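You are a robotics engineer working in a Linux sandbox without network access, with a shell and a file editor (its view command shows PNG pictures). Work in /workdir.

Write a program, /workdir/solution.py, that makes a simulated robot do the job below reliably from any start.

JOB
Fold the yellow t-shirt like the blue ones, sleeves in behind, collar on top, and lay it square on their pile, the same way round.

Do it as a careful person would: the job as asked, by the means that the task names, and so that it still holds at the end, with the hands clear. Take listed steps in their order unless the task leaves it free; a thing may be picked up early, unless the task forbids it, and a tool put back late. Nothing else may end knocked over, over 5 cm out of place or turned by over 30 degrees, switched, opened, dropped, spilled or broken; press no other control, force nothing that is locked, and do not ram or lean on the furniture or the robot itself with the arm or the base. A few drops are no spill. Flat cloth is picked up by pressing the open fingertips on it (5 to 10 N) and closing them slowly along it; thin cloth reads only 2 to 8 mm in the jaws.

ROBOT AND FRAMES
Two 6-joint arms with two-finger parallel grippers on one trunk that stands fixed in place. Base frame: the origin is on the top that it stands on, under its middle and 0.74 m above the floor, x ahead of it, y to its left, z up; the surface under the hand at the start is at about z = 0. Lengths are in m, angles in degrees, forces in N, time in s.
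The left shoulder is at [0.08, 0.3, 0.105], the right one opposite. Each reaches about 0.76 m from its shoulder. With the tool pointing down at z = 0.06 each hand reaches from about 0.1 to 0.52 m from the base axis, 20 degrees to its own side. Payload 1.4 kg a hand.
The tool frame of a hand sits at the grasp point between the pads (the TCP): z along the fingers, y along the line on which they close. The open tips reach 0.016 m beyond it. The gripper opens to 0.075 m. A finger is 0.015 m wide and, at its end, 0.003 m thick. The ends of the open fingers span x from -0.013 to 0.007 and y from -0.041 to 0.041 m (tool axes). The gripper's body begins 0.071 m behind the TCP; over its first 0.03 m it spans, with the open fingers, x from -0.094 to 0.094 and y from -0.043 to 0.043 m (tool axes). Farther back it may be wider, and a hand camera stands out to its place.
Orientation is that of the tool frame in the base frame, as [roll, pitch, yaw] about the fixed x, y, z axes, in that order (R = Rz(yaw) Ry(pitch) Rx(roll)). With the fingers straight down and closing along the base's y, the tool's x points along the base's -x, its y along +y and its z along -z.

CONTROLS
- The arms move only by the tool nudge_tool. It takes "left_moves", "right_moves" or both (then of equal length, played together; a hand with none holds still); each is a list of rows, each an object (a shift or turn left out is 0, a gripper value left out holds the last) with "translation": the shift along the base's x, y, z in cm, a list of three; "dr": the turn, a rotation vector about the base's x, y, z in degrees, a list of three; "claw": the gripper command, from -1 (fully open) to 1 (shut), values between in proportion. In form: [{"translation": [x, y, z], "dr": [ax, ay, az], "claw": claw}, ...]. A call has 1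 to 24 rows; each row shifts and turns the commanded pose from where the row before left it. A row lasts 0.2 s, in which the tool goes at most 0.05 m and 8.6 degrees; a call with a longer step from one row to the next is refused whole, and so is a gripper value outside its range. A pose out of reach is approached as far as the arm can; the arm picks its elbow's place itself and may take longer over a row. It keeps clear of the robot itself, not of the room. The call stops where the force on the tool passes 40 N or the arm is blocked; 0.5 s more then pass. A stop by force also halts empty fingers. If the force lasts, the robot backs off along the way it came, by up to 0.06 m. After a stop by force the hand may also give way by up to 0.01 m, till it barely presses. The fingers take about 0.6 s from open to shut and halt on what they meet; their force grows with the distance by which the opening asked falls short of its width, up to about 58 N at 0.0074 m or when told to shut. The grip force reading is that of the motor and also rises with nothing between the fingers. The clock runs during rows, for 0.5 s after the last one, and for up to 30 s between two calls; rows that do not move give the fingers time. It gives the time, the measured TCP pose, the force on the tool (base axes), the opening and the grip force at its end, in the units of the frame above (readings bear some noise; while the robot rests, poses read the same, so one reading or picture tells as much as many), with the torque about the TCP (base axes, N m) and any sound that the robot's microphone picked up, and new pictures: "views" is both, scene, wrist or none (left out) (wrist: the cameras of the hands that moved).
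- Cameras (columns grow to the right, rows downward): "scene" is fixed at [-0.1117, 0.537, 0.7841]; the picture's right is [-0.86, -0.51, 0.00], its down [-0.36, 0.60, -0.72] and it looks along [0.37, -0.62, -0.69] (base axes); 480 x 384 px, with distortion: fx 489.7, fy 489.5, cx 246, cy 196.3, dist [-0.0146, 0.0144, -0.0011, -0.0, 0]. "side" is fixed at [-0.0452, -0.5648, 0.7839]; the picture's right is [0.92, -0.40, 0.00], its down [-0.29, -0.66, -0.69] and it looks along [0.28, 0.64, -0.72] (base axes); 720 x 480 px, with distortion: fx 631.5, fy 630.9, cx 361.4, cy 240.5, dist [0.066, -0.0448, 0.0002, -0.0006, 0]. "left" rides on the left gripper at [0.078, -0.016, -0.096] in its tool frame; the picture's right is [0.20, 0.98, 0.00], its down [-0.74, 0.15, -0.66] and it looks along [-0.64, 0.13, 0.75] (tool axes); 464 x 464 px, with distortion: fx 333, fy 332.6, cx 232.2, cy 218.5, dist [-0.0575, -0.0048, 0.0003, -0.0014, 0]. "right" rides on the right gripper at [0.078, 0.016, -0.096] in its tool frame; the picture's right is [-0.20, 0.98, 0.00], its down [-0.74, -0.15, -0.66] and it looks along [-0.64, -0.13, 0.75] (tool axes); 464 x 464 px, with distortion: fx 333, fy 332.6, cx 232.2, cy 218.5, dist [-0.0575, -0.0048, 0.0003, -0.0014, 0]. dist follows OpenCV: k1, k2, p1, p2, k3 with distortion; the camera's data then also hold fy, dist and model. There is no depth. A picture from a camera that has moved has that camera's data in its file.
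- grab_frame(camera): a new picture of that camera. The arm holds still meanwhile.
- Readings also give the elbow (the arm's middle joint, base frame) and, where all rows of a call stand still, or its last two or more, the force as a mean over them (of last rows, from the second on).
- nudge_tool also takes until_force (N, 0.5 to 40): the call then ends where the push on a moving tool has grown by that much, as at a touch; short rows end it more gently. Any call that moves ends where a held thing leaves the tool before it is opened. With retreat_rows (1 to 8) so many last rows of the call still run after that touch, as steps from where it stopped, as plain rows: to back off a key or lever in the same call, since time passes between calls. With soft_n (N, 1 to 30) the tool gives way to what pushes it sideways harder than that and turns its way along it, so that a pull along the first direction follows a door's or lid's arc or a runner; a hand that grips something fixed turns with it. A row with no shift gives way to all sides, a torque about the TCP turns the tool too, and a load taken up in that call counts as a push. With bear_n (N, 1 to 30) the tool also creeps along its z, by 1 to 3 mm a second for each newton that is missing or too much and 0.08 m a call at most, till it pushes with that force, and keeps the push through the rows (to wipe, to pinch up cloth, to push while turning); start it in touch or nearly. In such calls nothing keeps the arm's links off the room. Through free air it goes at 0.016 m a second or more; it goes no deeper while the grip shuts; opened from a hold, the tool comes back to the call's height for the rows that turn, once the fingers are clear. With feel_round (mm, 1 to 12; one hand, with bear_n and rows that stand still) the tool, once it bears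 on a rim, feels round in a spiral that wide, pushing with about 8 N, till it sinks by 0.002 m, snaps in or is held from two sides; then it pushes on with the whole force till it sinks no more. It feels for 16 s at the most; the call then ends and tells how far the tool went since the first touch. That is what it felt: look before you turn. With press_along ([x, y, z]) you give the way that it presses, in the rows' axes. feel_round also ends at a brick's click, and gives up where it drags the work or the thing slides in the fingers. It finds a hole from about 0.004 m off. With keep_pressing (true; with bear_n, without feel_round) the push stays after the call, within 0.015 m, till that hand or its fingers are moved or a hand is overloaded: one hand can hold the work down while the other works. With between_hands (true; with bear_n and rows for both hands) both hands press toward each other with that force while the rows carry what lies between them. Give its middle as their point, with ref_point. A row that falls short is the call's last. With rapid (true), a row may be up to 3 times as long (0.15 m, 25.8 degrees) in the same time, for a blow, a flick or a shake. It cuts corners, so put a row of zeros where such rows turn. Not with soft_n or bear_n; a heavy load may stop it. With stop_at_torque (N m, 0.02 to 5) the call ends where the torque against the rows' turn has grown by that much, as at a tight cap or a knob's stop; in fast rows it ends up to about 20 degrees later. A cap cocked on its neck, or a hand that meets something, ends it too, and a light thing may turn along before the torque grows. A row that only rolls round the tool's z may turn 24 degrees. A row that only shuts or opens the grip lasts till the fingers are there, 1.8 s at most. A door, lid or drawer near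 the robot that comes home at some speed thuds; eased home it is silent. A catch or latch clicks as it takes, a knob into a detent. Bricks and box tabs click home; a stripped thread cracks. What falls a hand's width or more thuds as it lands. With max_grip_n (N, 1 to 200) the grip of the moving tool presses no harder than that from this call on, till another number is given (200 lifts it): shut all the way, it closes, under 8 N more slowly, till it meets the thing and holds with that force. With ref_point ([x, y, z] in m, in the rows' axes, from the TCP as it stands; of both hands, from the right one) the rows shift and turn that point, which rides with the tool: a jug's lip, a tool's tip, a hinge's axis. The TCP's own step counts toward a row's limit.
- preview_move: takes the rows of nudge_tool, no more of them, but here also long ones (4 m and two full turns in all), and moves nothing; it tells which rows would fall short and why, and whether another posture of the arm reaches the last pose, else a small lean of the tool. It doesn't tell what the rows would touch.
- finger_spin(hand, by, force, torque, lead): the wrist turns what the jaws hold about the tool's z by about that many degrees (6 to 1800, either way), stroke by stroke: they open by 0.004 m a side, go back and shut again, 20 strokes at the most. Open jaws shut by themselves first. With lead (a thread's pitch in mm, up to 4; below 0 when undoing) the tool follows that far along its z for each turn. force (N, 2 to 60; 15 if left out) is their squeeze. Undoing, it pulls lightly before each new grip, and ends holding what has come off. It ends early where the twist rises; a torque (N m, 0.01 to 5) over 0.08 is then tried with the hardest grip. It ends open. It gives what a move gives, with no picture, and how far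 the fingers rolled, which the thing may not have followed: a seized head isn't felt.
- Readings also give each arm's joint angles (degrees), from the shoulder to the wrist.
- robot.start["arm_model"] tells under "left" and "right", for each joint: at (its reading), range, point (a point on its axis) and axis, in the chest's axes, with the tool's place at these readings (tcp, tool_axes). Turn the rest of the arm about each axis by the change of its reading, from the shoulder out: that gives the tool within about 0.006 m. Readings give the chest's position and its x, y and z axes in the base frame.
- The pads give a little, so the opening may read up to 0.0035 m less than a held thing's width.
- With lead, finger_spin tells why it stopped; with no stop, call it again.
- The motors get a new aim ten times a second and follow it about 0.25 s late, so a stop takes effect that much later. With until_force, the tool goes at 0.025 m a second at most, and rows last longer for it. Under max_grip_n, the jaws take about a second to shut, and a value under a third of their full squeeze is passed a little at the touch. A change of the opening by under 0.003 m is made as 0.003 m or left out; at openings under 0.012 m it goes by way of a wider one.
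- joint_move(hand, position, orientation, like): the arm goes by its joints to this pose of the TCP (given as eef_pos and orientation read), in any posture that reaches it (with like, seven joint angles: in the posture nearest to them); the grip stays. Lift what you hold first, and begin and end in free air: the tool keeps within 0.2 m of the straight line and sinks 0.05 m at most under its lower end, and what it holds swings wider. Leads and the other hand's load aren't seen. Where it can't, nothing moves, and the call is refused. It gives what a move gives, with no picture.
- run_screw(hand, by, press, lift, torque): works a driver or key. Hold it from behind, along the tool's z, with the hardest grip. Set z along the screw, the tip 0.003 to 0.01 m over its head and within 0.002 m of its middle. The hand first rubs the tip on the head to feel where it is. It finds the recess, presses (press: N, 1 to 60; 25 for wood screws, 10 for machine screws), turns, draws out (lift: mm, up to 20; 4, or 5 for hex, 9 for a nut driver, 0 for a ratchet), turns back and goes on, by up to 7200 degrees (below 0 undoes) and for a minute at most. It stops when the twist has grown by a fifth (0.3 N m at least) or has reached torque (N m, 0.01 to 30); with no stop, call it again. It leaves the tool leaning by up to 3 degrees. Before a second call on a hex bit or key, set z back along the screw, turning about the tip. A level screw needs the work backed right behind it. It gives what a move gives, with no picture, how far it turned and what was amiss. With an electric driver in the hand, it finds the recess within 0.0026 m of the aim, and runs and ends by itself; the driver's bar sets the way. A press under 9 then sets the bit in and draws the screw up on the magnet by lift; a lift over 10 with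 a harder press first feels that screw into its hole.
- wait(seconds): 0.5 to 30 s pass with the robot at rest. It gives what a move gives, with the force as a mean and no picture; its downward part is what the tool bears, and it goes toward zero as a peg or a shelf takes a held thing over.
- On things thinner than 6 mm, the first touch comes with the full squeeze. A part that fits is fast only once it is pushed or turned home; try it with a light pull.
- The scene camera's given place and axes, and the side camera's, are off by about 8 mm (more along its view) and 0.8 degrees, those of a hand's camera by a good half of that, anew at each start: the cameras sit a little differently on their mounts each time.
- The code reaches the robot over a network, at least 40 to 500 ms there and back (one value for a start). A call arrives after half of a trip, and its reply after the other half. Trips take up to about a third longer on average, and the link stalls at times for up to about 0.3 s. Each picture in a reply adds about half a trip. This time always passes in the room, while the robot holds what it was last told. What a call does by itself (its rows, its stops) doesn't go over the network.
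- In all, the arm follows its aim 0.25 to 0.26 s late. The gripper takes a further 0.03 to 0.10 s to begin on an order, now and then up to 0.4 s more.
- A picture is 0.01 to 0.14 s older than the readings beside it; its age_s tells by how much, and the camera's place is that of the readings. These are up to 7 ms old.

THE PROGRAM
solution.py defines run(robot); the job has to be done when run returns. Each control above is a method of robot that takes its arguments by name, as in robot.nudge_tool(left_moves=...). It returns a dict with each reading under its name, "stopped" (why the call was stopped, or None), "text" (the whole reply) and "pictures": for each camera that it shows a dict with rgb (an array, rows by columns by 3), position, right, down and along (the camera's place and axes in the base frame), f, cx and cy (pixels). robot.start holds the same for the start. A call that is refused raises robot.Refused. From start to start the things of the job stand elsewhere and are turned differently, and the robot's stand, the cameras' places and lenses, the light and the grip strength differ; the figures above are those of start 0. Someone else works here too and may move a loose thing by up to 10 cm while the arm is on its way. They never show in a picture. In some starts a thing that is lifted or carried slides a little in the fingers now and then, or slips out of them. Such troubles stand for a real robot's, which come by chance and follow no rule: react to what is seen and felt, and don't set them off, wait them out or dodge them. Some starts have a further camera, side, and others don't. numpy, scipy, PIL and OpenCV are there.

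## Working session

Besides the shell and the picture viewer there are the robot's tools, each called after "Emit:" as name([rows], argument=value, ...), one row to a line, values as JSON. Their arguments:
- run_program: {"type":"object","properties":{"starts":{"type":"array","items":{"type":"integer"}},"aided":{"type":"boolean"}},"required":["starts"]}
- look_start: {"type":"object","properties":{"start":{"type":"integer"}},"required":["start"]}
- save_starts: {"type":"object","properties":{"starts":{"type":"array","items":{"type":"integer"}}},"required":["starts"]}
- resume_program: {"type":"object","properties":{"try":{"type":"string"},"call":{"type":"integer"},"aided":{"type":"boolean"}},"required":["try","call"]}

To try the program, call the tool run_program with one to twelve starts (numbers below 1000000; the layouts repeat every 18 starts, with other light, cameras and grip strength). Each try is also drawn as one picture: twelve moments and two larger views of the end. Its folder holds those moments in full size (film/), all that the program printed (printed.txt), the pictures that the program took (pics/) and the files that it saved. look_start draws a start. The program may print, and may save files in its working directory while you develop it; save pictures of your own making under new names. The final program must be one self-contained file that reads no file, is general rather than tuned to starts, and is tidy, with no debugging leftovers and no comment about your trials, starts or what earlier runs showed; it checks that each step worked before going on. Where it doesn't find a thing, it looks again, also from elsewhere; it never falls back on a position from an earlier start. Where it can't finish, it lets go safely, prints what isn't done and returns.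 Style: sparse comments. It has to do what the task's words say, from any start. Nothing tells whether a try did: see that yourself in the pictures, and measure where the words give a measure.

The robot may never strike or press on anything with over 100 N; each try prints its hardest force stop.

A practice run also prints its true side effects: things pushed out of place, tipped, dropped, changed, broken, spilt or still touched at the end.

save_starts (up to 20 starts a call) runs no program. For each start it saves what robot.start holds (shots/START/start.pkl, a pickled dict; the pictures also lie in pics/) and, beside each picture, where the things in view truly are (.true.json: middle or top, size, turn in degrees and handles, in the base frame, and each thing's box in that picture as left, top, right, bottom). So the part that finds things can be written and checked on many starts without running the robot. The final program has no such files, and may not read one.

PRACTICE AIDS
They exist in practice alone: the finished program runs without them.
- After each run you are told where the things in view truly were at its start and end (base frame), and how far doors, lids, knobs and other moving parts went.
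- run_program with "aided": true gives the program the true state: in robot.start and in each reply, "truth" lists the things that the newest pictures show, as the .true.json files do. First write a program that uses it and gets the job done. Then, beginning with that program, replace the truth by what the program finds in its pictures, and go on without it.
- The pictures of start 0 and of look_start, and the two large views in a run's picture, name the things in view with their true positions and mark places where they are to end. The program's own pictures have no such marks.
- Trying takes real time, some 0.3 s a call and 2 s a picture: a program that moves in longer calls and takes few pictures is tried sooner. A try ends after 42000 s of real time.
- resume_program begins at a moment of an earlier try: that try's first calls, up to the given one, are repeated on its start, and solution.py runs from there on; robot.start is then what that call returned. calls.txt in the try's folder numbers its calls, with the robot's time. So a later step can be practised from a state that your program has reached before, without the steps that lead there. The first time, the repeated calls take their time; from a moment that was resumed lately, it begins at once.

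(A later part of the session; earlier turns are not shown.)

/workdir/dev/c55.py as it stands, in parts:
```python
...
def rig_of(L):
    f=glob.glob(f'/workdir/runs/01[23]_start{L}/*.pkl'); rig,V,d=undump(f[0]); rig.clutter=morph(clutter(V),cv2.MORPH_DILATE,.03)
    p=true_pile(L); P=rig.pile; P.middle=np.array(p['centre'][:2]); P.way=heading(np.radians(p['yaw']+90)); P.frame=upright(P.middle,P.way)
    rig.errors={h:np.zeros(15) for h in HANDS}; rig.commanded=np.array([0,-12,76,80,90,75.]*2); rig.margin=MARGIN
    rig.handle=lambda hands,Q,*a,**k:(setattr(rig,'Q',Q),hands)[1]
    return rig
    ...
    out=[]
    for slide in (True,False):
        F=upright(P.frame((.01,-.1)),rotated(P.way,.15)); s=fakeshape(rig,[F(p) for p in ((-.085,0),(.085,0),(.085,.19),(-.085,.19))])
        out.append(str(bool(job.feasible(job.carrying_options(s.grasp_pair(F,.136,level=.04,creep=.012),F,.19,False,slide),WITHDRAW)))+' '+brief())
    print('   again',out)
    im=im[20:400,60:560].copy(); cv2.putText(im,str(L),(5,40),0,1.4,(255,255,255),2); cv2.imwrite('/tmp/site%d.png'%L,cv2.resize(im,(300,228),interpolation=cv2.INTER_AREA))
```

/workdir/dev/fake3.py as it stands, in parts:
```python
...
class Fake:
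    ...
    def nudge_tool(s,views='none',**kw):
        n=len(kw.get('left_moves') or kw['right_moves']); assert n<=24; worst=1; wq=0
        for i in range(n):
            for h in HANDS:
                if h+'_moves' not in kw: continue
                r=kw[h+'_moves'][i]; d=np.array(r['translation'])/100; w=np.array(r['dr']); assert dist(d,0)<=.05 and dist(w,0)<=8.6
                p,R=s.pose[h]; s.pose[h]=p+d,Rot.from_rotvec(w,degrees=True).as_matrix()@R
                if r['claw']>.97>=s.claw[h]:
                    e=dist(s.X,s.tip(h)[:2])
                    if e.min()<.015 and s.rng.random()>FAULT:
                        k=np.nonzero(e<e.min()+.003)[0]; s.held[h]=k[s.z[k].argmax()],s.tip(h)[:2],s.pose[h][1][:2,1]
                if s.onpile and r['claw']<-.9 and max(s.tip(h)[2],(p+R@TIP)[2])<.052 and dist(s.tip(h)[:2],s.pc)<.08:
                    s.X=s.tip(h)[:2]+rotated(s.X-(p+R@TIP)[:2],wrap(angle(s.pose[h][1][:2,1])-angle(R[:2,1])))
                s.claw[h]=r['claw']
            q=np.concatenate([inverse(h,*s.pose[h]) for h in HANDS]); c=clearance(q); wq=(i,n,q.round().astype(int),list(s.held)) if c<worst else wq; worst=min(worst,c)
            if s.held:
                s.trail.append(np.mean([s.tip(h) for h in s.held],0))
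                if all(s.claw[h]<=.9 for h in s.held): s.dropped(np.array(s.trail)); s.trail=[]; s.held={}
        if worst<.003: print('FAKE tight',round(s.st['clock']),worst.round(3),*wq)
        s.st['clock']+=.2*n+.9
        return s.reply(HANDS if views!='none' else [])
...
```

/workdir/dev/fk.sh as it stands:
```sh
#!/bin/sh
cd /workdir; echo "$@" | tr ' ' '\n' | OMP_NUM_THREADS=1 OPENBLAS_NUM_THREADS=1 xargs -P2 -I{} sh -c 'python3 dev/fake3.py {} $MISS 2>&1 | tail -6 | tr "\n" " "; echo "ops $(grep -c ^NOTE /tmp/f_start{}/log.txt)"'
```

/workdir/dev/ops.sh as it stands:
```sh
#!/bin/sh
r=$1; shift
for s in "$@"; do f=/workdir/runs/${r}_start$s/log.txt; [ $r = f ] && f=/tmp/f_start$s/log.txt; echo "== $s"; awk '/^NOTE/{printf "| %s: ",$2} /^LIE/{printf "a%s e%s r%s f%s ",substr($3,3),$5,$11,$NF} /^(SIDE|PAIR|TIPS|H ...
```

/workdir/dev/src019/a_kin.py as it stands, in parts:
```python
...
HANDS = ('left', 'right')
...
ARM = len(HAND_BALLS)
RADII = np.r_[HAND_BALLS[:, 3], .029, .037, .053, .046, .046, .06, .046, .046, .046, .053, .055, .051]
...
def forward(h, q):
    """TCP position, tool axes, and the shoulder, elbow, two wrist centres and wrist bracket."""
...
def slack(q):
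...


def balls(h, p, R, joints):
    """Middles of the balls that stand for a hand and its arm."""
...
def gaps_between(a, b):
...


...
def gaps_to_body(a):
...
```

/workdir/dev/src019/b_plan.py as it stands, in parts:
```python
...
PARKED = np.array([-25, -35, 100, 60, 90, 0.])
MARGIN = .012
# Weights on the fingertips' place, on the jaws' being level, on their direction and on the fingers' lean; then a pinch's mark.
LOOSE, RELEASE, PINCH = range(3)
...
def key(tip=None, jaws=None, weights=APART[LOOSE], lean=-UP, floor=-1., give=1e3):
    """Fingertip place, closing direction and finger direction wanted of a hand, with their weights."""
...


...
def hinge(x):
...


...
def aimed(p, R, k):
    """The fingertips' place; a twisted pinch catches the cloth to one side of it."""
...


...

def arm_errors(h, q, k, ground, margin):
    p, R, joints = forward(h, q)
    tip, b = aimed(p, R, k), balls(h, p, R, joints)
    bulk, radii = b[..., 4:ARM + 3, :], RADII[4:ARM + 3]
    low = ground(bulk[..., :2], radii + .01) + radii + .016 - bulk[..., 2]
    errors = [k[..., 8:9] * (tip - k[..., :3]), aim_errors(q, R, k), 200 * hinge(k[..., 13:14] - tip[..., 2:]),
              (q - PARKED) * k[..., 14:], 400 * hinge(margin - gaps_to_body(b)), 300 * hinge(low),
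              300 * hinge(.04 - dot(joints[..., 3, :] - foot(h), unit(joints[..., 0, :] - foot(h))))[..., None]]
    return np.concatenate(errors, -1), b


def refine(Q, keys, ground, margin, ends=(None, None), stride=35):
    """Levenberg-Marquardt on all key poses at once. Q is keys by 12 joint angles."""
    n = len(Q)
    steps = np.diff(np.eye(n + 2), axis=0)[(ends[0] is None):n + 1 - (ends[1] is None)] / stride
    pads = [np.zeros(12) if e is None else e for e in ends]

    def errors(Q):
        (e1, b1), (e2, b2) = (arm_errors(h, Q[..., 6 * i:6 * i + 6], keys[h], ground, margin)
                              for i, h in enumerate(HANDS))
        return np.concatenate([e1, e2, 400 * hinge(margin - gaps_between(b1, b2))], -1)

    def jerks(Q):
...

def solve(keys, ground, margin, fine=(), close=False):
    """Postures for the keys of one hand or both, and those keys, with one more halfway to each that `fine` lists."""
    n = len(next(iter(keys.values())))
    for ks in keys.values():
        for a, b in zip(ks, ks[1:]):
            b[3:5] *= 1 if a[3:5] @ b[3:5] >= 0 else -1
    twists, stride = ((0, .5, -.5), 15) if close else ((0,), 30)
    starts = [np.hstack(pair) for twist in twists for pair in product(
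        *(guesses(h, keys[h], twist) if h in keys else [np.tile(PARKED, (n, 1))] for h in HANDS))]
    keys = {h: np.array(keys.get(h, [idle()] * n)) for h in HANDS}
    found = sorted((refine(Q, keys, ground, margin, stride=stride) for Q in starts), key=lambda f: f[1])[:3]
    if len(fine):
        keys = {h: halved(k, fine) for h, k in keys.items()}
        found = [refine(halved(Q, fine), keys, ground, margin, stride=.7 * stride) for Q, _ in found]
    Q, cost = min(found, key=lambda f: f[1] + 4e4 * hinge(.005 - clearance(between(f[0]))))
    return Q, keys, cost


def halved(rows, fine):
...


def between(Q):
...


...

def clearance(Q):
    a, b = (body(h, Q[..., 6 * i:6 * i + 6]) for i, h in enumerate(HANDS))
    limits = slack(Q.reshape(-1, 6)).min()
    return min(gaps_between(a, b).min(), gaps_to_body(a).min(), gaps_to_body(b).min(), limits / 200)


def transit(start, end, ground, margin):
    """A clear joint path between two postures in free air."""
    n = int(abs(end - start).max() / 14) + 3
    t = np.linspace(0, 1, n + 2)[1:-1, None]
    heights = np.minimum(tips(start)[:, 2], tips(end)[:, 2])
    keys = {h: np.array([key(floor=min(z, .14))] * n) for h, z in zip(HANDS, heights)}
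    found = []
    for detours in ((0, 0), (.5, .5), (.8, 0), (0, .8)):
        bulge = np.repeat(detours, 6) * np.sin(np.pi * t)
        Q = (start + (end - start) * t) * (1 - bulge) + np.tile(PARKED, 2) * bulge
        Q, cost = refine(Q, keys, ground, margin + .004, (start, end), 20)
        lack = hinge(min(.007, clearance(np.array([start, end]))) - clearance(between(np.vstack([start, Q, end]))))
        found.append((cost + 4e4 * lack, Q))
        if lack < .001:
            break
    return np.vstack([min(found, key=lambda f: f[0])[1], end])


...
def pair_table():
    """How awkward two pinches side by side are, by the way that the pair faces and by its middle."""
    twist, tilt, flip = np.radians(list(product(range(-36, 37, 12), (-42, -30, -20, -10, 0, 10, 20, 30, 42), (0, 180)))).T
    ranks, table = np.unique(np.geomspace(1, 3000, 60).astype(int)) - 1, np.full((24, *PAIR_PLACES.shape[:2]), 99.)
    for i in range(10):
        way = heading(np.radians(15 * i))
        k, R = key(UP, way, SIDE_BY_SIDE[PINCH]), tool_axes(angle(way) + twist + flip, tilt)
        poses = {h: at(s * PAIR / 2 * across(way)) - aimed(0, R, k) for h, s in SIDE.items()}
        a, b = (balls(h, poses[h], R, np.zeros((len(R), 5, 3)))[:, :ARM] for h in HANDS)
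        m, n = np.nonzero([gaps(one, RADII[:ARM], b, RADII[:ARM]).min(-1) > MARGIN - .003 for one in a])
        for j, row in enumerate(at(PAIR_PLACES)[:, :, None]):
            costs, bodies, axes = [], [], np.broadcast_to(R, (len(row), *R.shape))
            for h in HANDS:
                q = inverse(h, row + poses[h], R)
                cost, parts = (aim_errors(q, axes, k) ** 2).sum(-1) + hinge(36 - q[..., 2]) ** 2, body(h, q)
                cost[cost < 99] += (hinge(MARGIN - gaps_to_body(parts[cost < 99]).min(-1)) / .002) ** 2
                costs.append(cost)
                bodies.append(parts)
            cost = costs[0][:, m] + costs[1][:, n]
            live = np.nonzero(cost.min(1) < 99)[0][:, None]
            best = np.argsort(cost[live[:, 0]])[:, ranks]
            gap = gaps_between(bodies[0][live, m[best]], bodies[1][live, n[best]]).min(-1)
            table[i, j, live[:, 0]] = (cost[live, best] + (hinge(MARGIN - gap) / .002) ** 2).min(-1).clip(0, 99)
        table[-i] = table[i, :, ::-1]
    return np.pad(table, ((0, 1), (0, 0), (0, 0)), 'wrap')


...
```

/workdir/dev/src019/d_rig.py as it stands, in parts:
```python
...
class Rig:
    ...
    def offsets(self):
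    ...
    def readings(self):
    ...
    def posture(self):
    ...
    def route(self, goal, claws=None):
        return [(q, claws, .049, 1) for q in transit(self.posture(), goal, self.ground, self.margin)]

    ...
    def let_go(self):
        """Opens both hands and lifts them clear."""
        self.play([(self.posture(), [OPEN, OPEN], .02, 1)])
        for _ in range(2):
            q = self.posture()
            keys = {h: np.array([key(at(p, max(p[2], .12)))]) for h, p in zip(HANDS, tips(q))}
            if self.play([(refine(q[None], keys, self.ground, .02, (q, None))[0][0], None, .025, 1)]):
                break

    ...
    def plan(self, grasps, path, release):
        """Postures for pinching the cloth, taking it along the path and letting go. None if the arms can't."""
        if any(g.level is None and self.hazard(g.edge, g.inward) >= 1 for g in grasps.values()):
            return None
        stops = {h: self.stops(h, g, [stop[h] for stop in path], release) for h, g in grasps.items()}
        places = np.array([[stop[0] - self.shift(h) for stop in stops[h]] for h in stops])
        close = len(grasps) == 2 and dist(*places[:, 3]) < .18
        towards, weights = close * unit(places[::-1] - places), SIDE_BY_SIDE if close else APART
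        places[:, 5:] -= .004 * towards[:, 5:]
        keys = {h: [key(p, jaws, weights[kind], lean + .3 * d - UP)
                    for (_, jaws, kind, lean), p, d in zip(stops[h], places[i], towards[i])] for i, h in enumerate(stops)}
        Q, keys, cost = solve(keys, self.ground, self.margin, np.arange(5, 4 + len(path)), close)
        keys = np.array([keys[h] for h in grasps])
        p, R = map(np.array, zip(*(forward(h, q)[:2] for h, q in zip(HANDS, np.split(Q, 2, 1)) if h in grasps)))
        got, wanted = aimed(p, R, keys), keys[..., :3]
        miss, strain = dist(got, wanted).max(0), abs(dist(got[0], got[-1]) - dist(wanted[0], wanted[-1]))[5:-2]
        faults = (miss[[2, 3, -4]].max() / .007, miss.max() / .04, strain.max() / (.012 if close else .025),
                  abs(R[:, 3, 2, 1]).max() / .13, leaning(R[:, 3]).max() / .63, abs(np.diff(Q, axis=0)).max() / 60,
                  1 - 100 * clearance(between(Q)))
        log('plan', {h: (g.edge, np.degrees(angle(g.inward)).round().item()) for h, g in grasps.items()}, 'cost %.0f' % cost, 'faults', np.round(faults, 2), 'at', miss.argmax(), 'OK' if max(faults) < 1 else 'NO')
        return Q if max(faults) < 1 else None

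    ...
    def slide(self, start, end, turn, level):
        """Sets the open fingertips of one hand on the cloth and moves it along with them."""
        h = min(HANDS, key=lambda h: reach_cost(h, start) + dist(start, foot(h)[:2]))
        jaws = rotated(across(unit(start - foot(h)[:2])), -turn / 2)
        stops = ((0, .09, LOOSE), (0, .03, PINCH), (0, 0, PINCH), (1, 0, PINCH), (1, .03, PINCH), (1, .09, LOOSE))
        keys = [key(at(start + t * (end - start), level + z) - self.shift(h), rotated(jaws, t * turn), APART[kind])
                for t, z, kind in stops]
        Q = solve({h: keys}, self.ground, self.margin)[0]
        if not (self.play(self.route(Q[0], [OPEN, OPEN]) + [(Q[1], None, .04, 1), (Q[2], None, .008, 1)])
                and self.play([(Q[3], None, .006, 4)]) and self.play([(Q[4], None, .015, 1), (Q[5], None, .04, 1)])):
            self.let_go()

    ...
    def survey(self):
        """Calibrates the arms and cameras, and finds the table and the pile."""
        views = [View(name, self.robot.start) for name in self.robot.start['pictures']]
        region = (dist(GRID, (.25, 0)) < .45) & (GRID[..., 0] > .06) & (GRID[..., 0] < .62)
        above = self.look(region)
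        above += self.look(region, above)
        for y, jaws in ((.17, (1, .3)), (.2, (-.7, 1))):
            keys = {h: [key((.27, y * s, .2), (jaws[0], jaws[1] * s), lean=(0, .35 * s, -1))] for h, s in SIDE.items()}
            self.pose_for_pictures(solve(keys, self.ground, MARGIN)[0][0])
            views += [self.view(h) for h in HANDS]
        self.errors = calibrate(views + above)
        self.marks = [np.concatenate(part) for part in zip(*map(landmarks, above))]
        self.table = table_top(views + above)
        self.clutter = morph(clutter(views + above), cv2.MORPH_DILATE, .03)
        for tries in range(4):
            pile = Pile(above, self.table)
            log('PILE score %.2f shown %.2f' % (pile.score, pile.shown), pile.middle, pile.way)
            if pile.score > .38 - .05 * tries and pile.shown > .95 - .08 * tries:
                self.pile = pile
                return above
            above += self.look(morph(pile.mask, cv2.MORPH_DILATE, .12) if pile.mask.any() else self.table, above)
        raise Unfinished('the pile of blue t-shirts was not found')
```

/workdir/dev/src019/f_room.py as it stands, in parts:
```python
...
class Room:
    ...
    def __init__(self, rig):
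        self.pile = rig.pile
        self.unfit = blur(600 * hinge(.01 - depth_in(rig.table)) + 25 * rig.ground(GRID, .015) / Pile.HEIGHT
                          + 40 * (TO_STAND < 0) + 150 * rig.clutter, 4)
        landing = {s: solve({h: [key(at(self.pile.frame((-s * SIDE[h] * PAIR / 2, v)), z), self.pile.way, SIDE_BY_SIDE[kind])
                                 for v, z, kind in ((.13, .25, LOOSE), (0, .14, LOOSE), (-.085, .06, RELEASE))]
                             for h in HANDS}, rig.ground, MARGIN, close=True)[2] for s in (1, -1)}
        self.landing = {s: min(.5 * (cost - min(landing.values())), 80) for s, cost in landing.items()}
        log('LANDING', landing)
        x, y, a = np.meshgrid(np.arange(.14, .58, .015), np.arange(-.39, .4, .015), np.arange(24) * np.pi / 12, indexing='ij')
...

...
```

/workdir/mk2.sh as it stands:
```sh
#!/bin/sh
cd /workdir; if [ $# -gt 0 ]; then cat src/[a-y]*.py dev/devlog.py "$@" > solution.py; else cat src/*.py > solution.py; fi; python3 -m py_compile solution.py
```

```bash
cd /workdir; python3 - <<'E'
import re
p='src/b_plan.py'; s=open(p).read()
s=s.replace("MARGIN = .012\n","MARGIN = .011\n")
s=s.replace('''def arm_errors(h, q, k, ground, margin):
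    p, R, joints = forward(h, q)
    tip, b = aimed(p, R, k), balls(h, p, R, joints)
    bulk, radii = b[..., 4:ARM + 3, :], RADII[4:ARM + 3]
''','''def arm_errors(h, q, k, ground):
    p, R, joints = forward(h, q)
    tip, bulk, radii = aimed(p, R, k), balls(h, p, R, joints)[..., 4:ARM + 3, :], RADII[4:ARM + 3]
''')
s=s.replace('''(q - PARKED) * k[..., 14:], 400 * hinge(margin - gaps_to_body(b)), 300 * hinge(low),''','''(q - PARKED) * k[..., 14:], 300 * hinge(low),''')
s=s.replace('''    return np.concatenate(errors, -1), b


def refine(Q, keys, ground, margin, ends=(None, None), stride=35):''','''    return np.concatenate(errors, -1)


def own_gaps(rig, Q):
    """The robot's gaps to itself: the lesser of the true ones and of those that it reckons from its readings."""
    a, b = map(body, HANDS, np.split(np.array([Q, Q - rig.offsets()]), 2, -1))
    return np.concatenate([gaps_to_body(a), gaps_to_body(b), gaps_between(a, b)], -1).min(0)


def clearance(rig, Q):
    return min(own_gaps(rig, Q).min(), slack(np.reshape([Q, Q - rig.offsets()], (-1, 6))).min() / 200)


def refine(rig, Q, keys, ends=(None, None), stride=35, wider=0.):''')
s=s.replace('''        (e1, b1), (e2, b2) = (arm_errors(h, Q[..., 6 * i:6 * i + 6], keys[h], ground, margin)
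                              for i, h in enumerate(HANDS))
        return np.concatenate([e1, e2, 400 * hinge(margin - gaps_between(b1, b2))], -1)
''','''        arms = [arm_errors(h, q, keys[h], rig.ground) for h, q in zip(HANDS, np.split(Q, 2, -1))]
        return np.concatenate([*arms, 400 * hinge(rig.margin + wider - own_gaps(rig, Q))], -1)
''')
s=s.replace("def solve(keys, ground, margin, fine=(), close=False):","def solve(rig, keys, fine=(), close=False):")
s=s.replace("refine(Q, keys, ground, margin, stride=stride)","refine(rig, Q, keys, stride=stride)")
s=s.replace("refine(halved(Q, fine), keys, ground, margin, stride=.7 * stride)","refine(rig, halved(Q, fine), keys, stride=.7 * stride)")
s=s.replace("hinge(.005 - clearance(between(f[0])))","hinge(.005 - clearance(rig, between(f[0])))")
a=s.index("def clearance(Q):"); b=s.index("def transit(")
s=s[:a]+s[b:]
s=s.replace("def transit(start, end, ground, margin):","def transit(rig, start, end):")
s=s.replace("refine(Q, keys, ground, margin + .004, (start, end), 20)","refine(rig, Q, keys, (start, end), 20, .004)")
s=s.replace("lack = hinge(min(.007, clearance(np.array([start, end]))) - clearance(between(np.vstack([start, Q, end]))))","lack = hinge(min(.007, clearance(rig, np.array([start, end]))) - clearance(rig, between(np.vstack([start, Q, end]))))")
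s=s.replace("MARGIN - .003 for one","MARGIN - .002 for one")
open(p,'w').write(s)
p='src/d_rig.py'; s=open(p).read()
s=s.replace("transit(self.posture(), goal, self.ground, self.margin)","transit(self, self.posture(), goal)")
s=s.replace("refine(q[None], keys, self.ground, .02, (q, None))","refine(self, q[None], keys, (q, None), wider=.008)")
s=s.replace("solve(keys, self.ground, self.margin, np.arange(5, 4 + len(path)), close)","solve(self, keys, np.arange(5, 4 + len(path)), close)")
s=s.replace("1 - 100 * clearance(between(Q)))","1.1 - 100 * clearance(self, between(Q)))")
s=s.replace("solve({h: keys}, self.ground, self.margin)","solve(self, {h: keys})")
s=s.replace("solve(keys, self.ground, MARGIN)","solve(self, keys)")
open(p,'w').write(s)
p='src/f_room.py'; s=open(p).read()
s=s.replace("landing = {s: solve({h: [key(","landing = {s: solve(rig, {h: [key(").replace("for h in HANDS}, rig.ground, MARGIN, close=True)","for h in HANDS}, close=True)")
open(p,'w').write(s)
p='dev/fake3.py'; s=open(p).read()
s=s.replace("c=clearance(q)","c=clearance(type('R',(),{'offsets':staticmethod(lambda:0)}),q)")
open(p,'w').write(s)
p='dev/c55.py'; s=open(p).read()
s=s.replace("rig.errors={h:np.zeros(15) for h in HANDS}; ","")
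a=s.index("    out=[]\n    for slide"); b=s.index("    im=im[20:400")
s=s[:a]+"    print('   offsets',rig.offsets().round(1))\n"+s[b:]
open(p,'w').write(s)
E
grep -n "ground, \|margin" src/*.py | head -30; export OMP_NUM_THREADS=1 OPENBLAS_NUM_THREADS=1; (timeout 560 python3 dev/c55.py 0 2 3 6 8 9 > /tmp/o1 2>&1 &  timeout 560 python3 dev/c55.py 11 12 13 14 15 16 > /tmp/o2 2>&1; wait); cat /tmp/o1 /tmp/o2
```

```text
src/b_plan.py:73:        return np.concatenate([*arms, 400 * hinge(rig.margin + wider - own_gaps(rig, Q))], -1)
src/d_rig.py:36:        self.pile, self.marks, self.adrift, self.margin = None, None, False, MARGIN
src/d_rig.py:90:                self.margin = min(self.margin + .003 * short, .021)
src/d_rig.py:174:            self.margin = MARGIN
L 0 {1: (23.03607488364166), -1: (28.530747082749734)} 18s
   0 [ 0.245 -0.12 ]  120 105/85 ok 4 85 |c0.1/36 144 98 9s
   0 [ 0.237 -0.115]  121 105/84 ok 4 54 |c0.1/34 138 116 10s
   0 [ 0.259 -0.131]  129 105/165 FAIL  0s
   1 [0.305 0.015]   90 106/96 ok 7 10 |h0/78 160 86 10s
   offsets [ 0.3  0.  -0.3 -2.5 -0.4 -0.7  0.3  0.5 -0.   1.4  1.1 -1.2]
L 2 {1: (27.10958121442878), -1: (25.992635023638606)} 4s
   0 [ 0.29 -0.21]  -60 55/35 ok 11 8 |h0.2/15 252 121!c1.2 |h0.15/16 335!c3.1 351 79 21s
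   0 [ 0.317 -0.193]  -77 55/154 FAIL  0s
   0 [ 0.302 -0.206]  -62 55/55 ok 10 9 |h0.2/16 253 76 11s
   1 [0.29 0.21]   60 61/41 ok 8 11 |h0.2/9 221 103!c3.5 |h0.15/10 208 82 18s
   offsets [ 0.1  0.  -0.1  0.7 -0.8 -0.1 -0.  -0.1 -0.3  1.1  1.4  1.6]
L 3 {1: (45.32099573355628), -1: (19.402715207416744)} 4s
   0 [ 0.305 -0.195]  -60 50/29 ok 10 12 |h0.2/11 122 81 10s
   0 [ 0.298 -0.198]  -64 50/49 FAIL 73!c1.2 1s
   0 [ 0.302 -0.208]  -74 50/146 FAIL  0s
   1 [0.35  0.165]   45 53/42 FAIL  0s
   offsets [ 0.1 -0.3 -0.3 -3.8  0.5  0.1 -0.4  0.3 -0.2 -4.3 -0.8  4.4]
L 6 {1: (47.871449689486205), -1: (22.943293329787753)} 4s
   0 [0.335 0.09 ]   30 15/9 ok 63 37 |h0.05/5 129 48 7s
   0 [0.35 0.11]   29 15/11 FAIL 58 80!c1.2 1s
   0 [0.357 0.094]   34 15/20 ok 95 6 |h0.05/8 133 56 8s
   1 [0.35 0.21]   60 20/13 ok 24 41 |h0.2/7 131 63 6s
   offsets [ 0.2  0.5  0.  -0.6 -0.1 -0.8 -0.1  0.5 -0.3 -0.9  0.7 -6. ]
L 8 {1: (33.767709221831296), -1: (28.70033742059743)} 4s
   0 [0.305 0.21 ]   60 38/17 ok 11 9 |h0.2/7 206 100 11s
   0 [0.27  0.207]   58 38/78 ok 6 28 |h0.15/35 181 148!s1.1 |h0.1/35 231 90 17s
   0 [0.318 0.224]   53 38/46 ok 10 24 |h0.15/22 210 81 8s
   1 [ 0.305 -0.12 ]  -45 54/48 ok 8 27 |h0.05/15 192 57 7s
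   offsets [-0.1  0.  -0.  -0.7  0.3  0.2 -0.4 -0.1 -0.2  0.2 -1.5  5.2]
L 9 {1: (89.33064150502851), -1: (21.08581270280625)} 4s
   0 [0.32 0.21]   60 18/9 ok 15 9 |h0.2/7 105 68 9s
   0 [0.337 0.203]   65 18/11 ok 20 7 |h0.2/8 106 65 7s
   0 [0.324 0.204]   63 18/10 ok 16 8 |h0.2/7 105 67 9s
   1 [0.29  0.165] -105 41/26 ok 50 6 |c0.2/20 257 91 10s
   offsets [ 0.2 -0.2 -0.  -1.5  0.5  4.2  0.5 -0.4 -0.4 -1.4  3.7 -2.1]
L 11 {1: (33.466560925448945), -1: (19.865370472829692)} 18s
   0 [0.32 0.15]   45 29/17 ok 25 11 |h0.05/14 228 66 7s
   0 [0.316 0.142]   41 29/19 ok 40 15 |h0.05/11 244 59 7s
   0 [0.319 0.161]   49 29/25 ok 23 9 |h0.1/11 233 71 8s
   1 [0.335 0.27 ]   75 59/43 ok 18 9 |h0.2/24 221 92 9s
   offsets [ 0.1  0.3  0.1 -1.2 -0.3  2.2  0.1  0.  -0.3  2.5  1.2 -2.1]
L 12 {1: (25.63353416300321), -1: (26.172694369800404)} 3s
   0 [ 0.32  -0.135]  -45 44/29 ok 8 44 |h0.05/14 173 64 8s
   0 [ 0.344 -0.153]  -40 44/42 FAIL 17 1s
   0 [ 0.3   -0.137]  -49 44/37 ok 8 19 |h0.05/17 205 71 7s
   1 [ 0.26  -0.105]  120 60/46 ok 4 68 |c0.15/14 240 85 9s
   offsets [-0.1 -0.2 -0.3  0.4 -0.5  2.7  0.2 -0.  -0.4 -2.   0.9 -5.1]
L 13 {1: (24.90748407104463), -1: (117.82306801398722)} 4s
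   0 [ 0.32 -0.15] -120 30/19 ok 7 40 |h0/6 168 66 6s
   0 [ 0.34  -0.144] -120 30/33 ok 6 60 |h0/9 165 65 5s
   0 [ 0.32  -0.158] -107 30/66 FAIL 252!c2.0 1s
   1 [ 0.305 -0.195]  -60 37/20 ok 8 11 |h0.2/15 216 65 9s
   offsets [ 0.5  0.4 -0.2  2.6  3.5  0.8  0.8 -0.1 -0.2 -0.8  2.3 -2.5]
L 14 {1: (34.81586739675232), -1: (852.765633570819)} 3s
   0 [0.29 0.03] -135 39/31 ok 29 16 |c0.1/11 243 59 8s
   0 [0.285 0.049] -155 39/89 FAIL 509!c3.8 1s
   0 [0.298 0.045] -135 39/32 ok 46 15 |c0.1/12 270 60 7s
   1 [0.305 0.15 ]  120 39/26 ok 36 8 |h0.05/9 209 55 8s
   offsets [ 0.7  0.  -0.3  1.4  3.6  1.7  0.5 -0.  -0.1  1.2  1.6  2.2]
L 15 {1: (24.79145001422137), -1: (38.67958211363933)} 4s
   0 [ 0.32 -0.09]  120 44/37 ok 4 13 |c0.15/16 156 74 7s
   0 [ 0.328 -0.078]  116 44/40 ok 5 7 |c0.15/15 163 82 8s
   0 [ 0.335 -0.099]  110 44/55 ok 6 6 |c0.15/30 197 94 11s
   1 [0.23 0.09]  105 49/35 ok 8 11 |h0.05/8 189 54 10s
   offsets [ 0.2  0.   0.1  0.2  2.3 -0.2  0.8 -0.1 -0.4 -3.2  1.7 -0.3]
L 16 {1: (27.080405104451938), -1: (51.25987448291772)} 4s
   0 [ 0.305 -0.135] -120 29/17 ok 8 30 |h0/11 294 60 7s
   0 [ 0.332 -0.141] -113 29/30 ok 7 28 |h0/18 325 71 9s
   0 [ 0.3   -0.156] -116 29/28 ok 9 23 |h0.05/12 291 52 10s
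   1 [ 0.32 -0.15]  105 30/18 ok 7 9 |c0.2/16 223 94 11s
   offsets [ 0.1  0.1  0.2  2.2  1.8  0.5  0.4  0.2 -0.5 -0.5  0.6 -1.1]
```

```bash
cd /workdir; ./mk2.sh dev/x6.py && time timeout 570 dev/fk.sh 1 13 14 100; dev/ops.sh f 1 13 14 100 | cut -c1-700
```

```text
FAKE tight 94 0.002 3 13 [ 85  30  96  36 107  49  14  33  91  59  90  -1] [] FAKE tight 221 0.003 14 18 [52 33 62 73 91 84 19 36 57 80 78 43] [] done 7 START 13 clock 277 cpu 87 u [-0.095  0.096] v [-0.098  0.121] collar [0.005 0.085] up 1.0 top True ops 9
done 8 START 1 clock 300 cpu 90 u [-0.078  0.127] v [-0.107  0.124] collar [0.017 0.084] up 1.0 top True ops 10
done 8 START 14 clock 328 cpu 88 u [-0.081  0.103] v [-0.093  0.124] collar [0.011 0.089] up 1.0 top True ops 11
done 8 START 100 clock 352 cpu 86 u [-0.084  0.113] v [-0.108  0.107] collar [0.011 0.069] up 1.0 top True ops 13
== 1
| 0: a031 e22.5 r7.25 f0 | 1: a037 e18.6 r6.86 f0 TIPS span0.430 | 2: a074 e3.7 r6.12 f0 SIDE | 3: a119 e1.9 r0.31 f1 SIDE | 4: a118 e2.2 r0.69 f-1 FOLD | 5: (plans 5) FOLD | 6: BOX 0.183 0.373 filled 1.00 jut 0.007 wrinkles 0 HALF | 7: (plans 2) PACKET  0.246 -0.102 0.182 0.205 turn 157 filled 1.00 jut 0.008 wrinkles 0 rough 0.66 print 0 CARRY | 8: PACKET 0.011 0.01  0.192 0.197 turn 5 filled 0.99 jut 0.008 wrinkles 2 rough 0.83 mis 1.40 print -0.009  0.058 SLIDE | 9: PACKET -0.005  0.001 0.18  0.195 turn -4 filled 1.00 jut 0.010 wrinkles 2 rough 0.64 mis 0.71 print 0.    0.056 
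== 13
| 0: a031 e23.0 r7.26 f0 | 1: a035 e18.4 r6.88 f0 TIPS span0.428 | 2: a090 e3.0 r3.34 f0 SIDE SIDE SIDE | 3: (plans 3) a119 e2.0 r0.40 f-1 FOLD | 4: (plans 5) FOLD | 5: BOX 0.183 0.372 filled 1.00 jut 0.008 wrinkles 0 HALF | 6: (plans 2) PACKET  0.408 -0.003 0.182 0.204 turn -96 filled 1.00 jut 0.006 wrinkles 0 rough 0.62 print 0 CARRY | 7: PACKET 0.022 0.006 0.178 0.204 turn -8 filled 1.00 jut 0.008 wrinkles 2 rough 0.61 mis 1.73 print -0.005  0.062 SLIDE | 8: PACKET  0.002 -0.001 0.177 0.204 turn -2 filled 1.00 jut 0.006 wrinkles 2 rough 0.62 mis 0.55 print -0.003  0.063 
== 14
| 0: a031 e23.2 r7.26 f0 | 1: a036 e19.1 r6.87 f0 TIPS span0.430 | 2: a081 e1.5 r5.38 f0 SIDE | 3: a119 e2.0 r0.41 f1 SIDE | 4: a118 e2.0 r0.46 f-1 FOLD | 5: (plans 5) FOLD | 6: BOX 0.182 0.372 filled 1.00 jut 0.008 wrinkles 0 HALF | 7: (plans 2) PACKET  0.378 -0.016 0.179 0.202 turn 74 filled 1.00 jut 0.007 wrinkles 0 rough 0.52 print 0 CARRY | 8: PACKET  0.036 -0.002 0.197 0.201 turn -20 filled 0.98 jut 0.008 wrinkles 2 rough 1.05 mis 3.62 print -0.015  0.061 SLIDE | 9: PACKET -0.006 -0.004 0.189 0.207 turn 6 filled 0.92 jut 0.012 wrinkles 2 rough 0.77 mis 1.05 print -0.015  0.066 SLIDE | 10: PACKET 0.001 0.001 0.191 0.206 turn 0 filled 0.93 jut 0.011 wrinkles 2 rough 0.81 mis 0.62 print -
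== 100
| 0: a031 e23.0 r7.25 f0 | 1: a036 e18.7 r6.87 f0 TIPS span0.426 | 2: a089 e1.6 r3.34 f1 SIDE | 3: a117 e3.3 r0.58 f-1 FOLD | 4: (plans 5) FOLD | 5: BOX 0.185 0.379 filled 1.00 jut 0.010 wrinkles 0 HALF | 6: (plans 2) PACKET 0.033 0.22  0.18  0.194 turn -180 filled 1.00 jut 0.007 wrinkles 0 rough 0.46 print 0 CARRY | 7: PACKET -0.012  0.011 0.174 0.192 turn 13 filled 1.00 jut 0.006 wrinkles 2 rough 0.38 mis 2.06 print -0.004  0.048 EXP rub 0.001 by  0.012 -0.011 turn -13 | 8: PACKET 0.002 0.003 0.181 0.193 turn 1 filled 0.99 jut 0.007 wrinkles 2 rough 0.45 mis 0.40 print -0.003  0.048 EXP rub 0.008 by -0.014  0.009 turn -12 | 9: PACKET -0.016  0.014 0.175 0.196 turn -6 filled 0.99 jut 0.008 
real	2m58.896s
user	5m29.181s
sys	0m8.952s
```

```bash
cd /workdir; rm -rf dev/src019; cp -r src dev/src019; cp dev/x6.py dev/src019/x6.dev; df -h /workdir | tail -1
```

```text
/dev/vda        252G  4.5G   77G   6% /
```

Emit:
run_program(starts=[219,225,228,216,229,232,240,245,249,236,242,248], aided=true)

```text
start 219: the program ran to its end; ended at 1021 s after 243 calls; force stops 0; side effects: none; picture: runs/019_start219/film.png
truly, at the start (base frame, m): yellow t-shirt middle [0.187, -0.018, 0.028], its own corners (two of the hem, then the upper outer ends) [[0.179, 0.048, 0.002], [0.237, 0.015, 0.002], [0.27, -0.032, 0.001], [0.158, -0.033, 0.001]], the middle of its top edge [0.249, -0.056, 0.02], 23% lying open; folded blue t-shirt middle [0.472, -0.034, 0.01], turned 125.0 degrees; folded blue t-shirt middle [0.473, -0.028, 0.03], turned 128.0 degrees
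truly, at the end (base frame, m): yellow t-shirt middle [0.249, 0.087, 0.017], its own corners (two of the hem, then the upper outer ends) [[0.236, 0.241, 0.002], [0.142, 0.065, 0.002], [0.228, 0.221, 0.017], [0.228, -0.051, 0.017]], the middle of its top edge [0.188, 0.039, 0.027], 33% lying open; folded blue t-shirt middle [0.484, -0.034, 0.01], turned 126.0 degrees; folded blue t-shirt middle [0.512, -0.028, 0.03], turned 129.0 degrees
time

start 225: the program ran to its end; ended at 421 s after 89 calls; force stops 0; side effects: none; picture: runs/019_start225/film.png
truly, at the start (base frame, m): yellow t-shirt middle [0.178, -0.029, 0.028], its own corners (two of the hem, then the upper outer ends) [[0.219, 0.024, 0.002], [0.237, -0.041, 0.002], [0.228, -0.097, 0.001], [0.147, -0.02, 0.001]], the middle of its top edge [0.195, -0.1, 0.02], 23% lying open; folded blue t-shirt middle [0.417, -0.171, 0.03], turned 111.0 degrees; folded blue t-shirt middle [0.416, -0.174, 0.01], turned 108.0 degrees
truly, at the end (base frame, m): yellow t-shirt middle [0.418, -0.169, 0.053], its own corners (two of the hem, then the upper outer ends) [[0.357, -0.234, 0.043], [0.342, -0.14, 0.045], [0.363, -0.19, 0.046], [0.348, -0.166, 0.052]], the middle of its top edge [0.331, -0.215, 0.042], 30% lying open; folded blue t-shirt middle [0.417, -0.171, 0.03], turned 111.0 degrees; folded blue t-shirt middle [0.416, -0.174, 0.01], turned 108.0 degrees
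done 8

start 228: the program ran to its end; ended at 599 s after 143 calls; force stops 0; side effects: none; picture: runs/019_start228/film.png
truly, at the start (base frame, m): yellow t-shirt middle [0.138, -0.062, 0.028], its own corners (two of the hem, then the upper outer ends) [[0.113, 0.001, 0.002], [0.178, -0.016, 0.002], [0.222, -0.053, 0.001], [0.114, -0.083, 0.001]], the middle of its top edge [0.207, -0.082, 0.02], 23% lying open; folded blue t-shirt middle [0.429, 0.096, 0.03], turned 162.0 degrees; folded blue t-shirt middle [0.431, 0.093, 0.01], turned 159.0 degrees
truly, at the end (base frame, m): yellow t-shirt middle [0.433, 0.122, 0.051], its own corners (two of the hem, then the upper outer ends) [[0.534, 0.058, 0.026], [0.355, 0.089, 0.043], [0.398, 0.062, 0.042], [0.407, 0.091, 0.045]], the middle of its top edge [0.397, 0.014, 0.042], 35% lying open
done 14

start 216: the program ran to its end; ended at 1162 s after 273 calls; force stops 0; side effects: none; picture: runs/019_start216/film.png
truly, at the start (base frame, m): yellow t-shirt middle [0.173, -0.074, 0.028], its own corners (two of the hem, then the upper outer ends) [[0.151, -0.011, 0.002], [0.215, -0.03, 0.002], [0.258, -0.069, 0.001], [0.149, -0.095, 0.001]], the middle of its top edge [0.242, -0.097, 0.02], 23% lying open; folded blue t-shirt middle [0.388, 0.016, 0.03], turned -156.0 degrees; folded blue t-shirt middle [0.398, 0.014, 0.01], turned -159.0 degrees
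truly, at the end (base frame, m): yellow t-shirt middle [0.393, 0.021, 0.051], its own corners (two of the hem, then the upper outer ends) [[0.493, 0.01, 0.035], [0.331, -0.058, 0.048], [0.418, -0.035, 0.043], [0.463, -0.032, 0.042]], the middle of its top edge [0.432, -0.081, 0.026], 35% lying open; folded blue t-shirt middle [0.388, 0.016, 0.03], turned -156.0 degrees; folded blue t-shirt middle [0.398, 0.014, 0.01], turned -159.0 degrees
time

start 229: the program ran to its end; ended at 465 s after 110 calls; force stops 0; side effects: none; picture: runs/019_start229/film.png
truly, at the start (base frame, m): yellow t-shirt middle [0.279, -0.036, 0.028], its own corners (two of the hem, then the upper outer ends) [[0.221, -0.069, 0.002], [0.229, -0.003, 0.002], [0.259, 0.046, 0.001], [0.304, -0.057, 0.001]], the middle of its top edge [0.29, 0.036, 0.02], 23% lying open; folded blue t-shirt middle [0.319, 0.223, 0.03], turned -88.0 degrees; folded blue t-shirt middle [0.325, 0.228, 0.01], turned -91.0 degrees; green napkin middle [0.441, -0.426, 0.019], its own corners [[0.454, -0.422, 0.001], [0.481, -0.54, 0.026], [0.506, -0.47, 0.032], [0.342, -0.342, 0.001]], 24% lying open; napkin holder middle [0.27, -0.7, 0.009], turned -90.0 degrees
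truly, at the end (base frame, m): yellow t-shirt middle [0.314, 0.215, 0.054], its own corners (two of the hem, then the upper outer ends) [[0.321, 0.273, 0.046], [0.359, 0.201, 0.042], [0.362, 0.247, 0.046], [0.368, 0.169, 0.046]], the middle of its top edge [0.425, 0.209, 0.029], 29% lying open; folded blue t-shirt middle [0.319, 0.223, 0.03], turned -88.0 degrees; folded blue t-shirt middle [0.325, 0.228, 0.01], turned -91.0 degrees
done 10

start 232: the program ran to its end; ended at 1132 s after 251 calls; force stops 0; side effects: none; picture: runs/019_start232/film.png
truly, at the start (base frame, m): yellow t-shirt middle [0.208, 0.01, 0.028], its own corners (two of the hem, then the upper outer ends) [[0.187, 0.074, 0.002], [0.25, 0.053, 0.002], [0.293, 0.014, 0.001], [0.183, -0.01, 0.001]], the middle of its top edge [0.277, -0.014, 0.02], 23% lying open; folded blue t-shirt middle [0.482, 0.182, 0.03], turned -172.0 degrees; folded blue t-shirt middle [0.491, 0.177, 0.01], turned -175.0 degrees
truly, at the end (base frame, m): yellow t-shirt middle [0.471, 0.182, 0.056], its own corners (two of the hem, then the upper outer ends) [[0.481, 0.13, 0.044], [0.434, 0.151, 0.044], [0.507, 0.138, 0.052], [0.471, 0.142, 0.052]], the middle of its top edge [0.497, 0.077, 0.032], 26% lying open
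done 27

start 240: the program ran to its end; ended at 1061 s after 269 calls; force stops 0; side effects: none; picture: runs/019_start240/film.png
truly, at the start (base frame, m): yellow t-shirt middle [0.195, -0.039, 0.028], its own corners (two of the hem, then the upper outer ends) [[0.206, 0.027, 0.002], [0.252, -0.021, 0.002], [0.271, -0.076, 0.001], [0.163, -0.045, 0.001]], the middle of its top edge [0.243, -0.093, 0.02], 23% lying open; folded blue t-shirt middle [0.362, -0.235, 0.03], turned 133.0 degrees; folded blue t-shirt middle [0.361, -0.242, 0.01], turned 130.0 degrees
truly, at the end (base frame, m): yellow t-shirt middle [0.327, 0.201, 0.007], its own corners (two of the hem, then the upper outer ends) [[0.314, 0.035, 0.002], [0.178, 0.082, 0.029], [0.394, 0.268, 0.016], [0.411, 0.217, 0.02]], the middle of its top edge [0.402, 0.36, 0.002], 67% lying open; folded blue t-shirt middle [0.362, -0.235, 0.03], turned 133.0 degrees; folded blue t-shirt middle [0.361, -0.242, 0.01], turned 130.0 degrees
time

start 245: the program ran to its end; ended at 1100 s after 223 calls; force stops 0; side effects: none; picture: runs/019_start245/film.png
truly, at the start (base frame, m): yellow t-shirt middle [0.131, -0.071, 0.028], its own corners (two of the hem, then the upper outer ends) [[0.112, -0.007, 0.002], [0.175, -0.03, 0.002], [0.215, -0.071, 0.001], [0.105, -0.09, 0.001]], the middle of its top edge [0.198, -0.098, 0.02], 23% lying open; folded blue t-shirt middle [0.433, -0.113, 0.03], turned -178.0 degrees; folded blue t-shirt middle [0.438, -0.119, 0.01], turned 179.0 degrees
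truly, at the end (base frame, m): yellow t-shirt middle [0.217, -0.236, 0.017], its own corners (two of the hem, then the upper outer ends) [[0.257, -0.07, 0.002], [0.167, -0.048, 0.003], [0.162, -0.206, 0.01], [0.196, -0.333, 0.026]], the middle of its top edge [0.209, -0.33, 0.008], 37% lying open; folded blue t-shirt middle [0.433, -0.113, 0.03], turned -178.0 degrees; folded blue t-shirt middle [0.438, -0.119, 0.01], turned 179.0 degrees
time

start 249: the program ran to its end; ended at 649 s after 139 calls; force stops 0; side effects: none; picture: runs/019_start249/film.png
truly, at the start (base frame, m): yellow t-shirt middle [0.275, -0.087, 0.028], its own corners (two of the hem, then the upper outer ends) [[0.237, -0.031, 0.002], [0.304, -0.034, 0.002], [0.355, -0.06, 0.001], [0.256, -0.113, 0.001]], the middle of its top edge [0.347, -0.092, 0.02], 23% lying open; folded blue t-shirt middle [0.497, 0.088, 0.03], turned -143.0 degrees; folded blue t-shirt middle [0.499, 0.089, 0.01], turned -146.0 degrees
truly, at the end (base frame, m): yellow t-shirt middle [0.503, 0.103, 0.048], its own corners (two of the hem, then the upper outer ends) [[0.606, 0.159, 0.002], [0.44, 0.009, 0.051], [0.548, 0.038, 0.042], [0.579, 0.056, 0.042]], the middle of its top edge [0.574, 0.013, 0.024], 38% lying open
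done 12

start 236: the program ran to its end; ended at 643 s after 153 calls; force stops 0; side effects: none; picture: runs/019_start236/film.png
truly, at the start (base frame, m): yellow t-shirt middle [0.267, -0.117, 0.028], its own corners (two of the hem, then the upper outer ends) [[0.219, -0.07, 0.002], [0.285, -0.06, 0.002], [0.341, -0.076, 0.001], [0.253, -0.146, 0.001]], the middle of its top edge [0.339, -0.109, 0.02], 23% lying open; folded blue t-shirt middle [0.451, 0.012, 0.03], turned 173.0 degrees; folded blue t-shirt middle [0.456, 0.007, 0.01], turned 171.0 degrees
truly, at the end (base frame, m): yellow t-shirt middle [0.454, 0.006, 0.053], its own corners (two of the hem, then the upper outer ends) [[0.51, -0.086, 0.043], [0.363, -0.061, 0.045], [0.457, -0.057, 0.051], [0.492, -0.049, 0.052]], the middle of its top edge [0.427, -0.075, 0.045], 31% lying open
done 16

start 242: the program ran to its end; ended at 1231 s after 292 calls; force stops 0; side effects: none; picture: runs/019_start242/film.png
truly, at the start (base frame, m): yellow t-shirt middle [0.214, -0.042, 0.028], its own corners (two of the hem, then the upper outer ends) [[0.181, 0.017, 0.002], [0.247, 0.008, 0.002], [0.296, -0.023, 0.001], [0.193, -0.066, 0.001]], the middle of its top edge [0.285, -0.054, 0.02], 23% lying open; folded blue t-shirt middle [0.494, 0.023, 0.03], turned 162.0 degrees; folded blue t-shirt middle [0.496, 0.019, 0.01], turned 159.0 degrees
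truly, at the end (base frame, m): yellow t-shirt middle [0.541, 0.032, 0.05], its own corners (two of the hem, then the upper outer ends) [[0.603, -0.046, 0.024], [0.445, 0.024, 0.054], [0.547, -0.018, 0.055], [0.541, -0.039, 0.042]], the middle of its top edge [0.535, -0.087, 0.04], 35% lying open
time

start 248: the program ran to its end; ended at 1217 s after 289 calls; force stops 0; side effects: none; picture: runs/019_start248/film.png
truly, at the start (base frame, m): yellow t-shirt middle [0.322, 0.182, 0.028], its own corners (two of the hem, then the upper outer ends) [[0.276, 0.134, 0.002], [0.265, 0.2, 0.002], [0.28, 0.255, 0.001], [0.352, 0.169, 0.001]], the middle of its top edge [0.313, 0.254, 0.02], 23% lying open; green napkin middle [0.491, -0.176, 0.019], its own corners [[0.504, -0.172, 0.001], [0.531, -0.29, 0.026], [0.556, -0.22, 0.032], [0.392, -0.092, 0.001]], 24% lying open; napkin holder middle [0.32, -0.45, 0.009], turned -90.0 degrees; folded blue t-shirt middle [0.243, 0.407, 0.03], turned -80.0 degrees; folded blue t-shirt middle [0.248, 0.416, 0.01], turned -83.0 degrees; drilled post block middle [0.143, -0.45, 0.011], turned -90.0 degrees; turned post middle [0.143, -0.473, 0.042], turned -90.0 degrees; turned post middle [0.143, -0.519, 0.042], turned -90.0 degrees
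truly, at the end (base frame, m): yellow t-shirt middle [0.225, 0.399, 0.055], its own corners (two of the hem, then the upper outer ends) [[0.283, 0.445, 0.045], [0.255, 0.334, 0.05], [0.265, 0.431, 0.053], [0.247, 0.369, 0.048]], the middle of its top edge [0.339, 0.424, 0.042], 28% lying open; folded blue t-shirt middle [0.243, 0.407, 0.03], turned -80.0 degrees; folded blue t-shirt middle [0.248, 0.416, 0.01], turned -83.0 degrees
done 28
```

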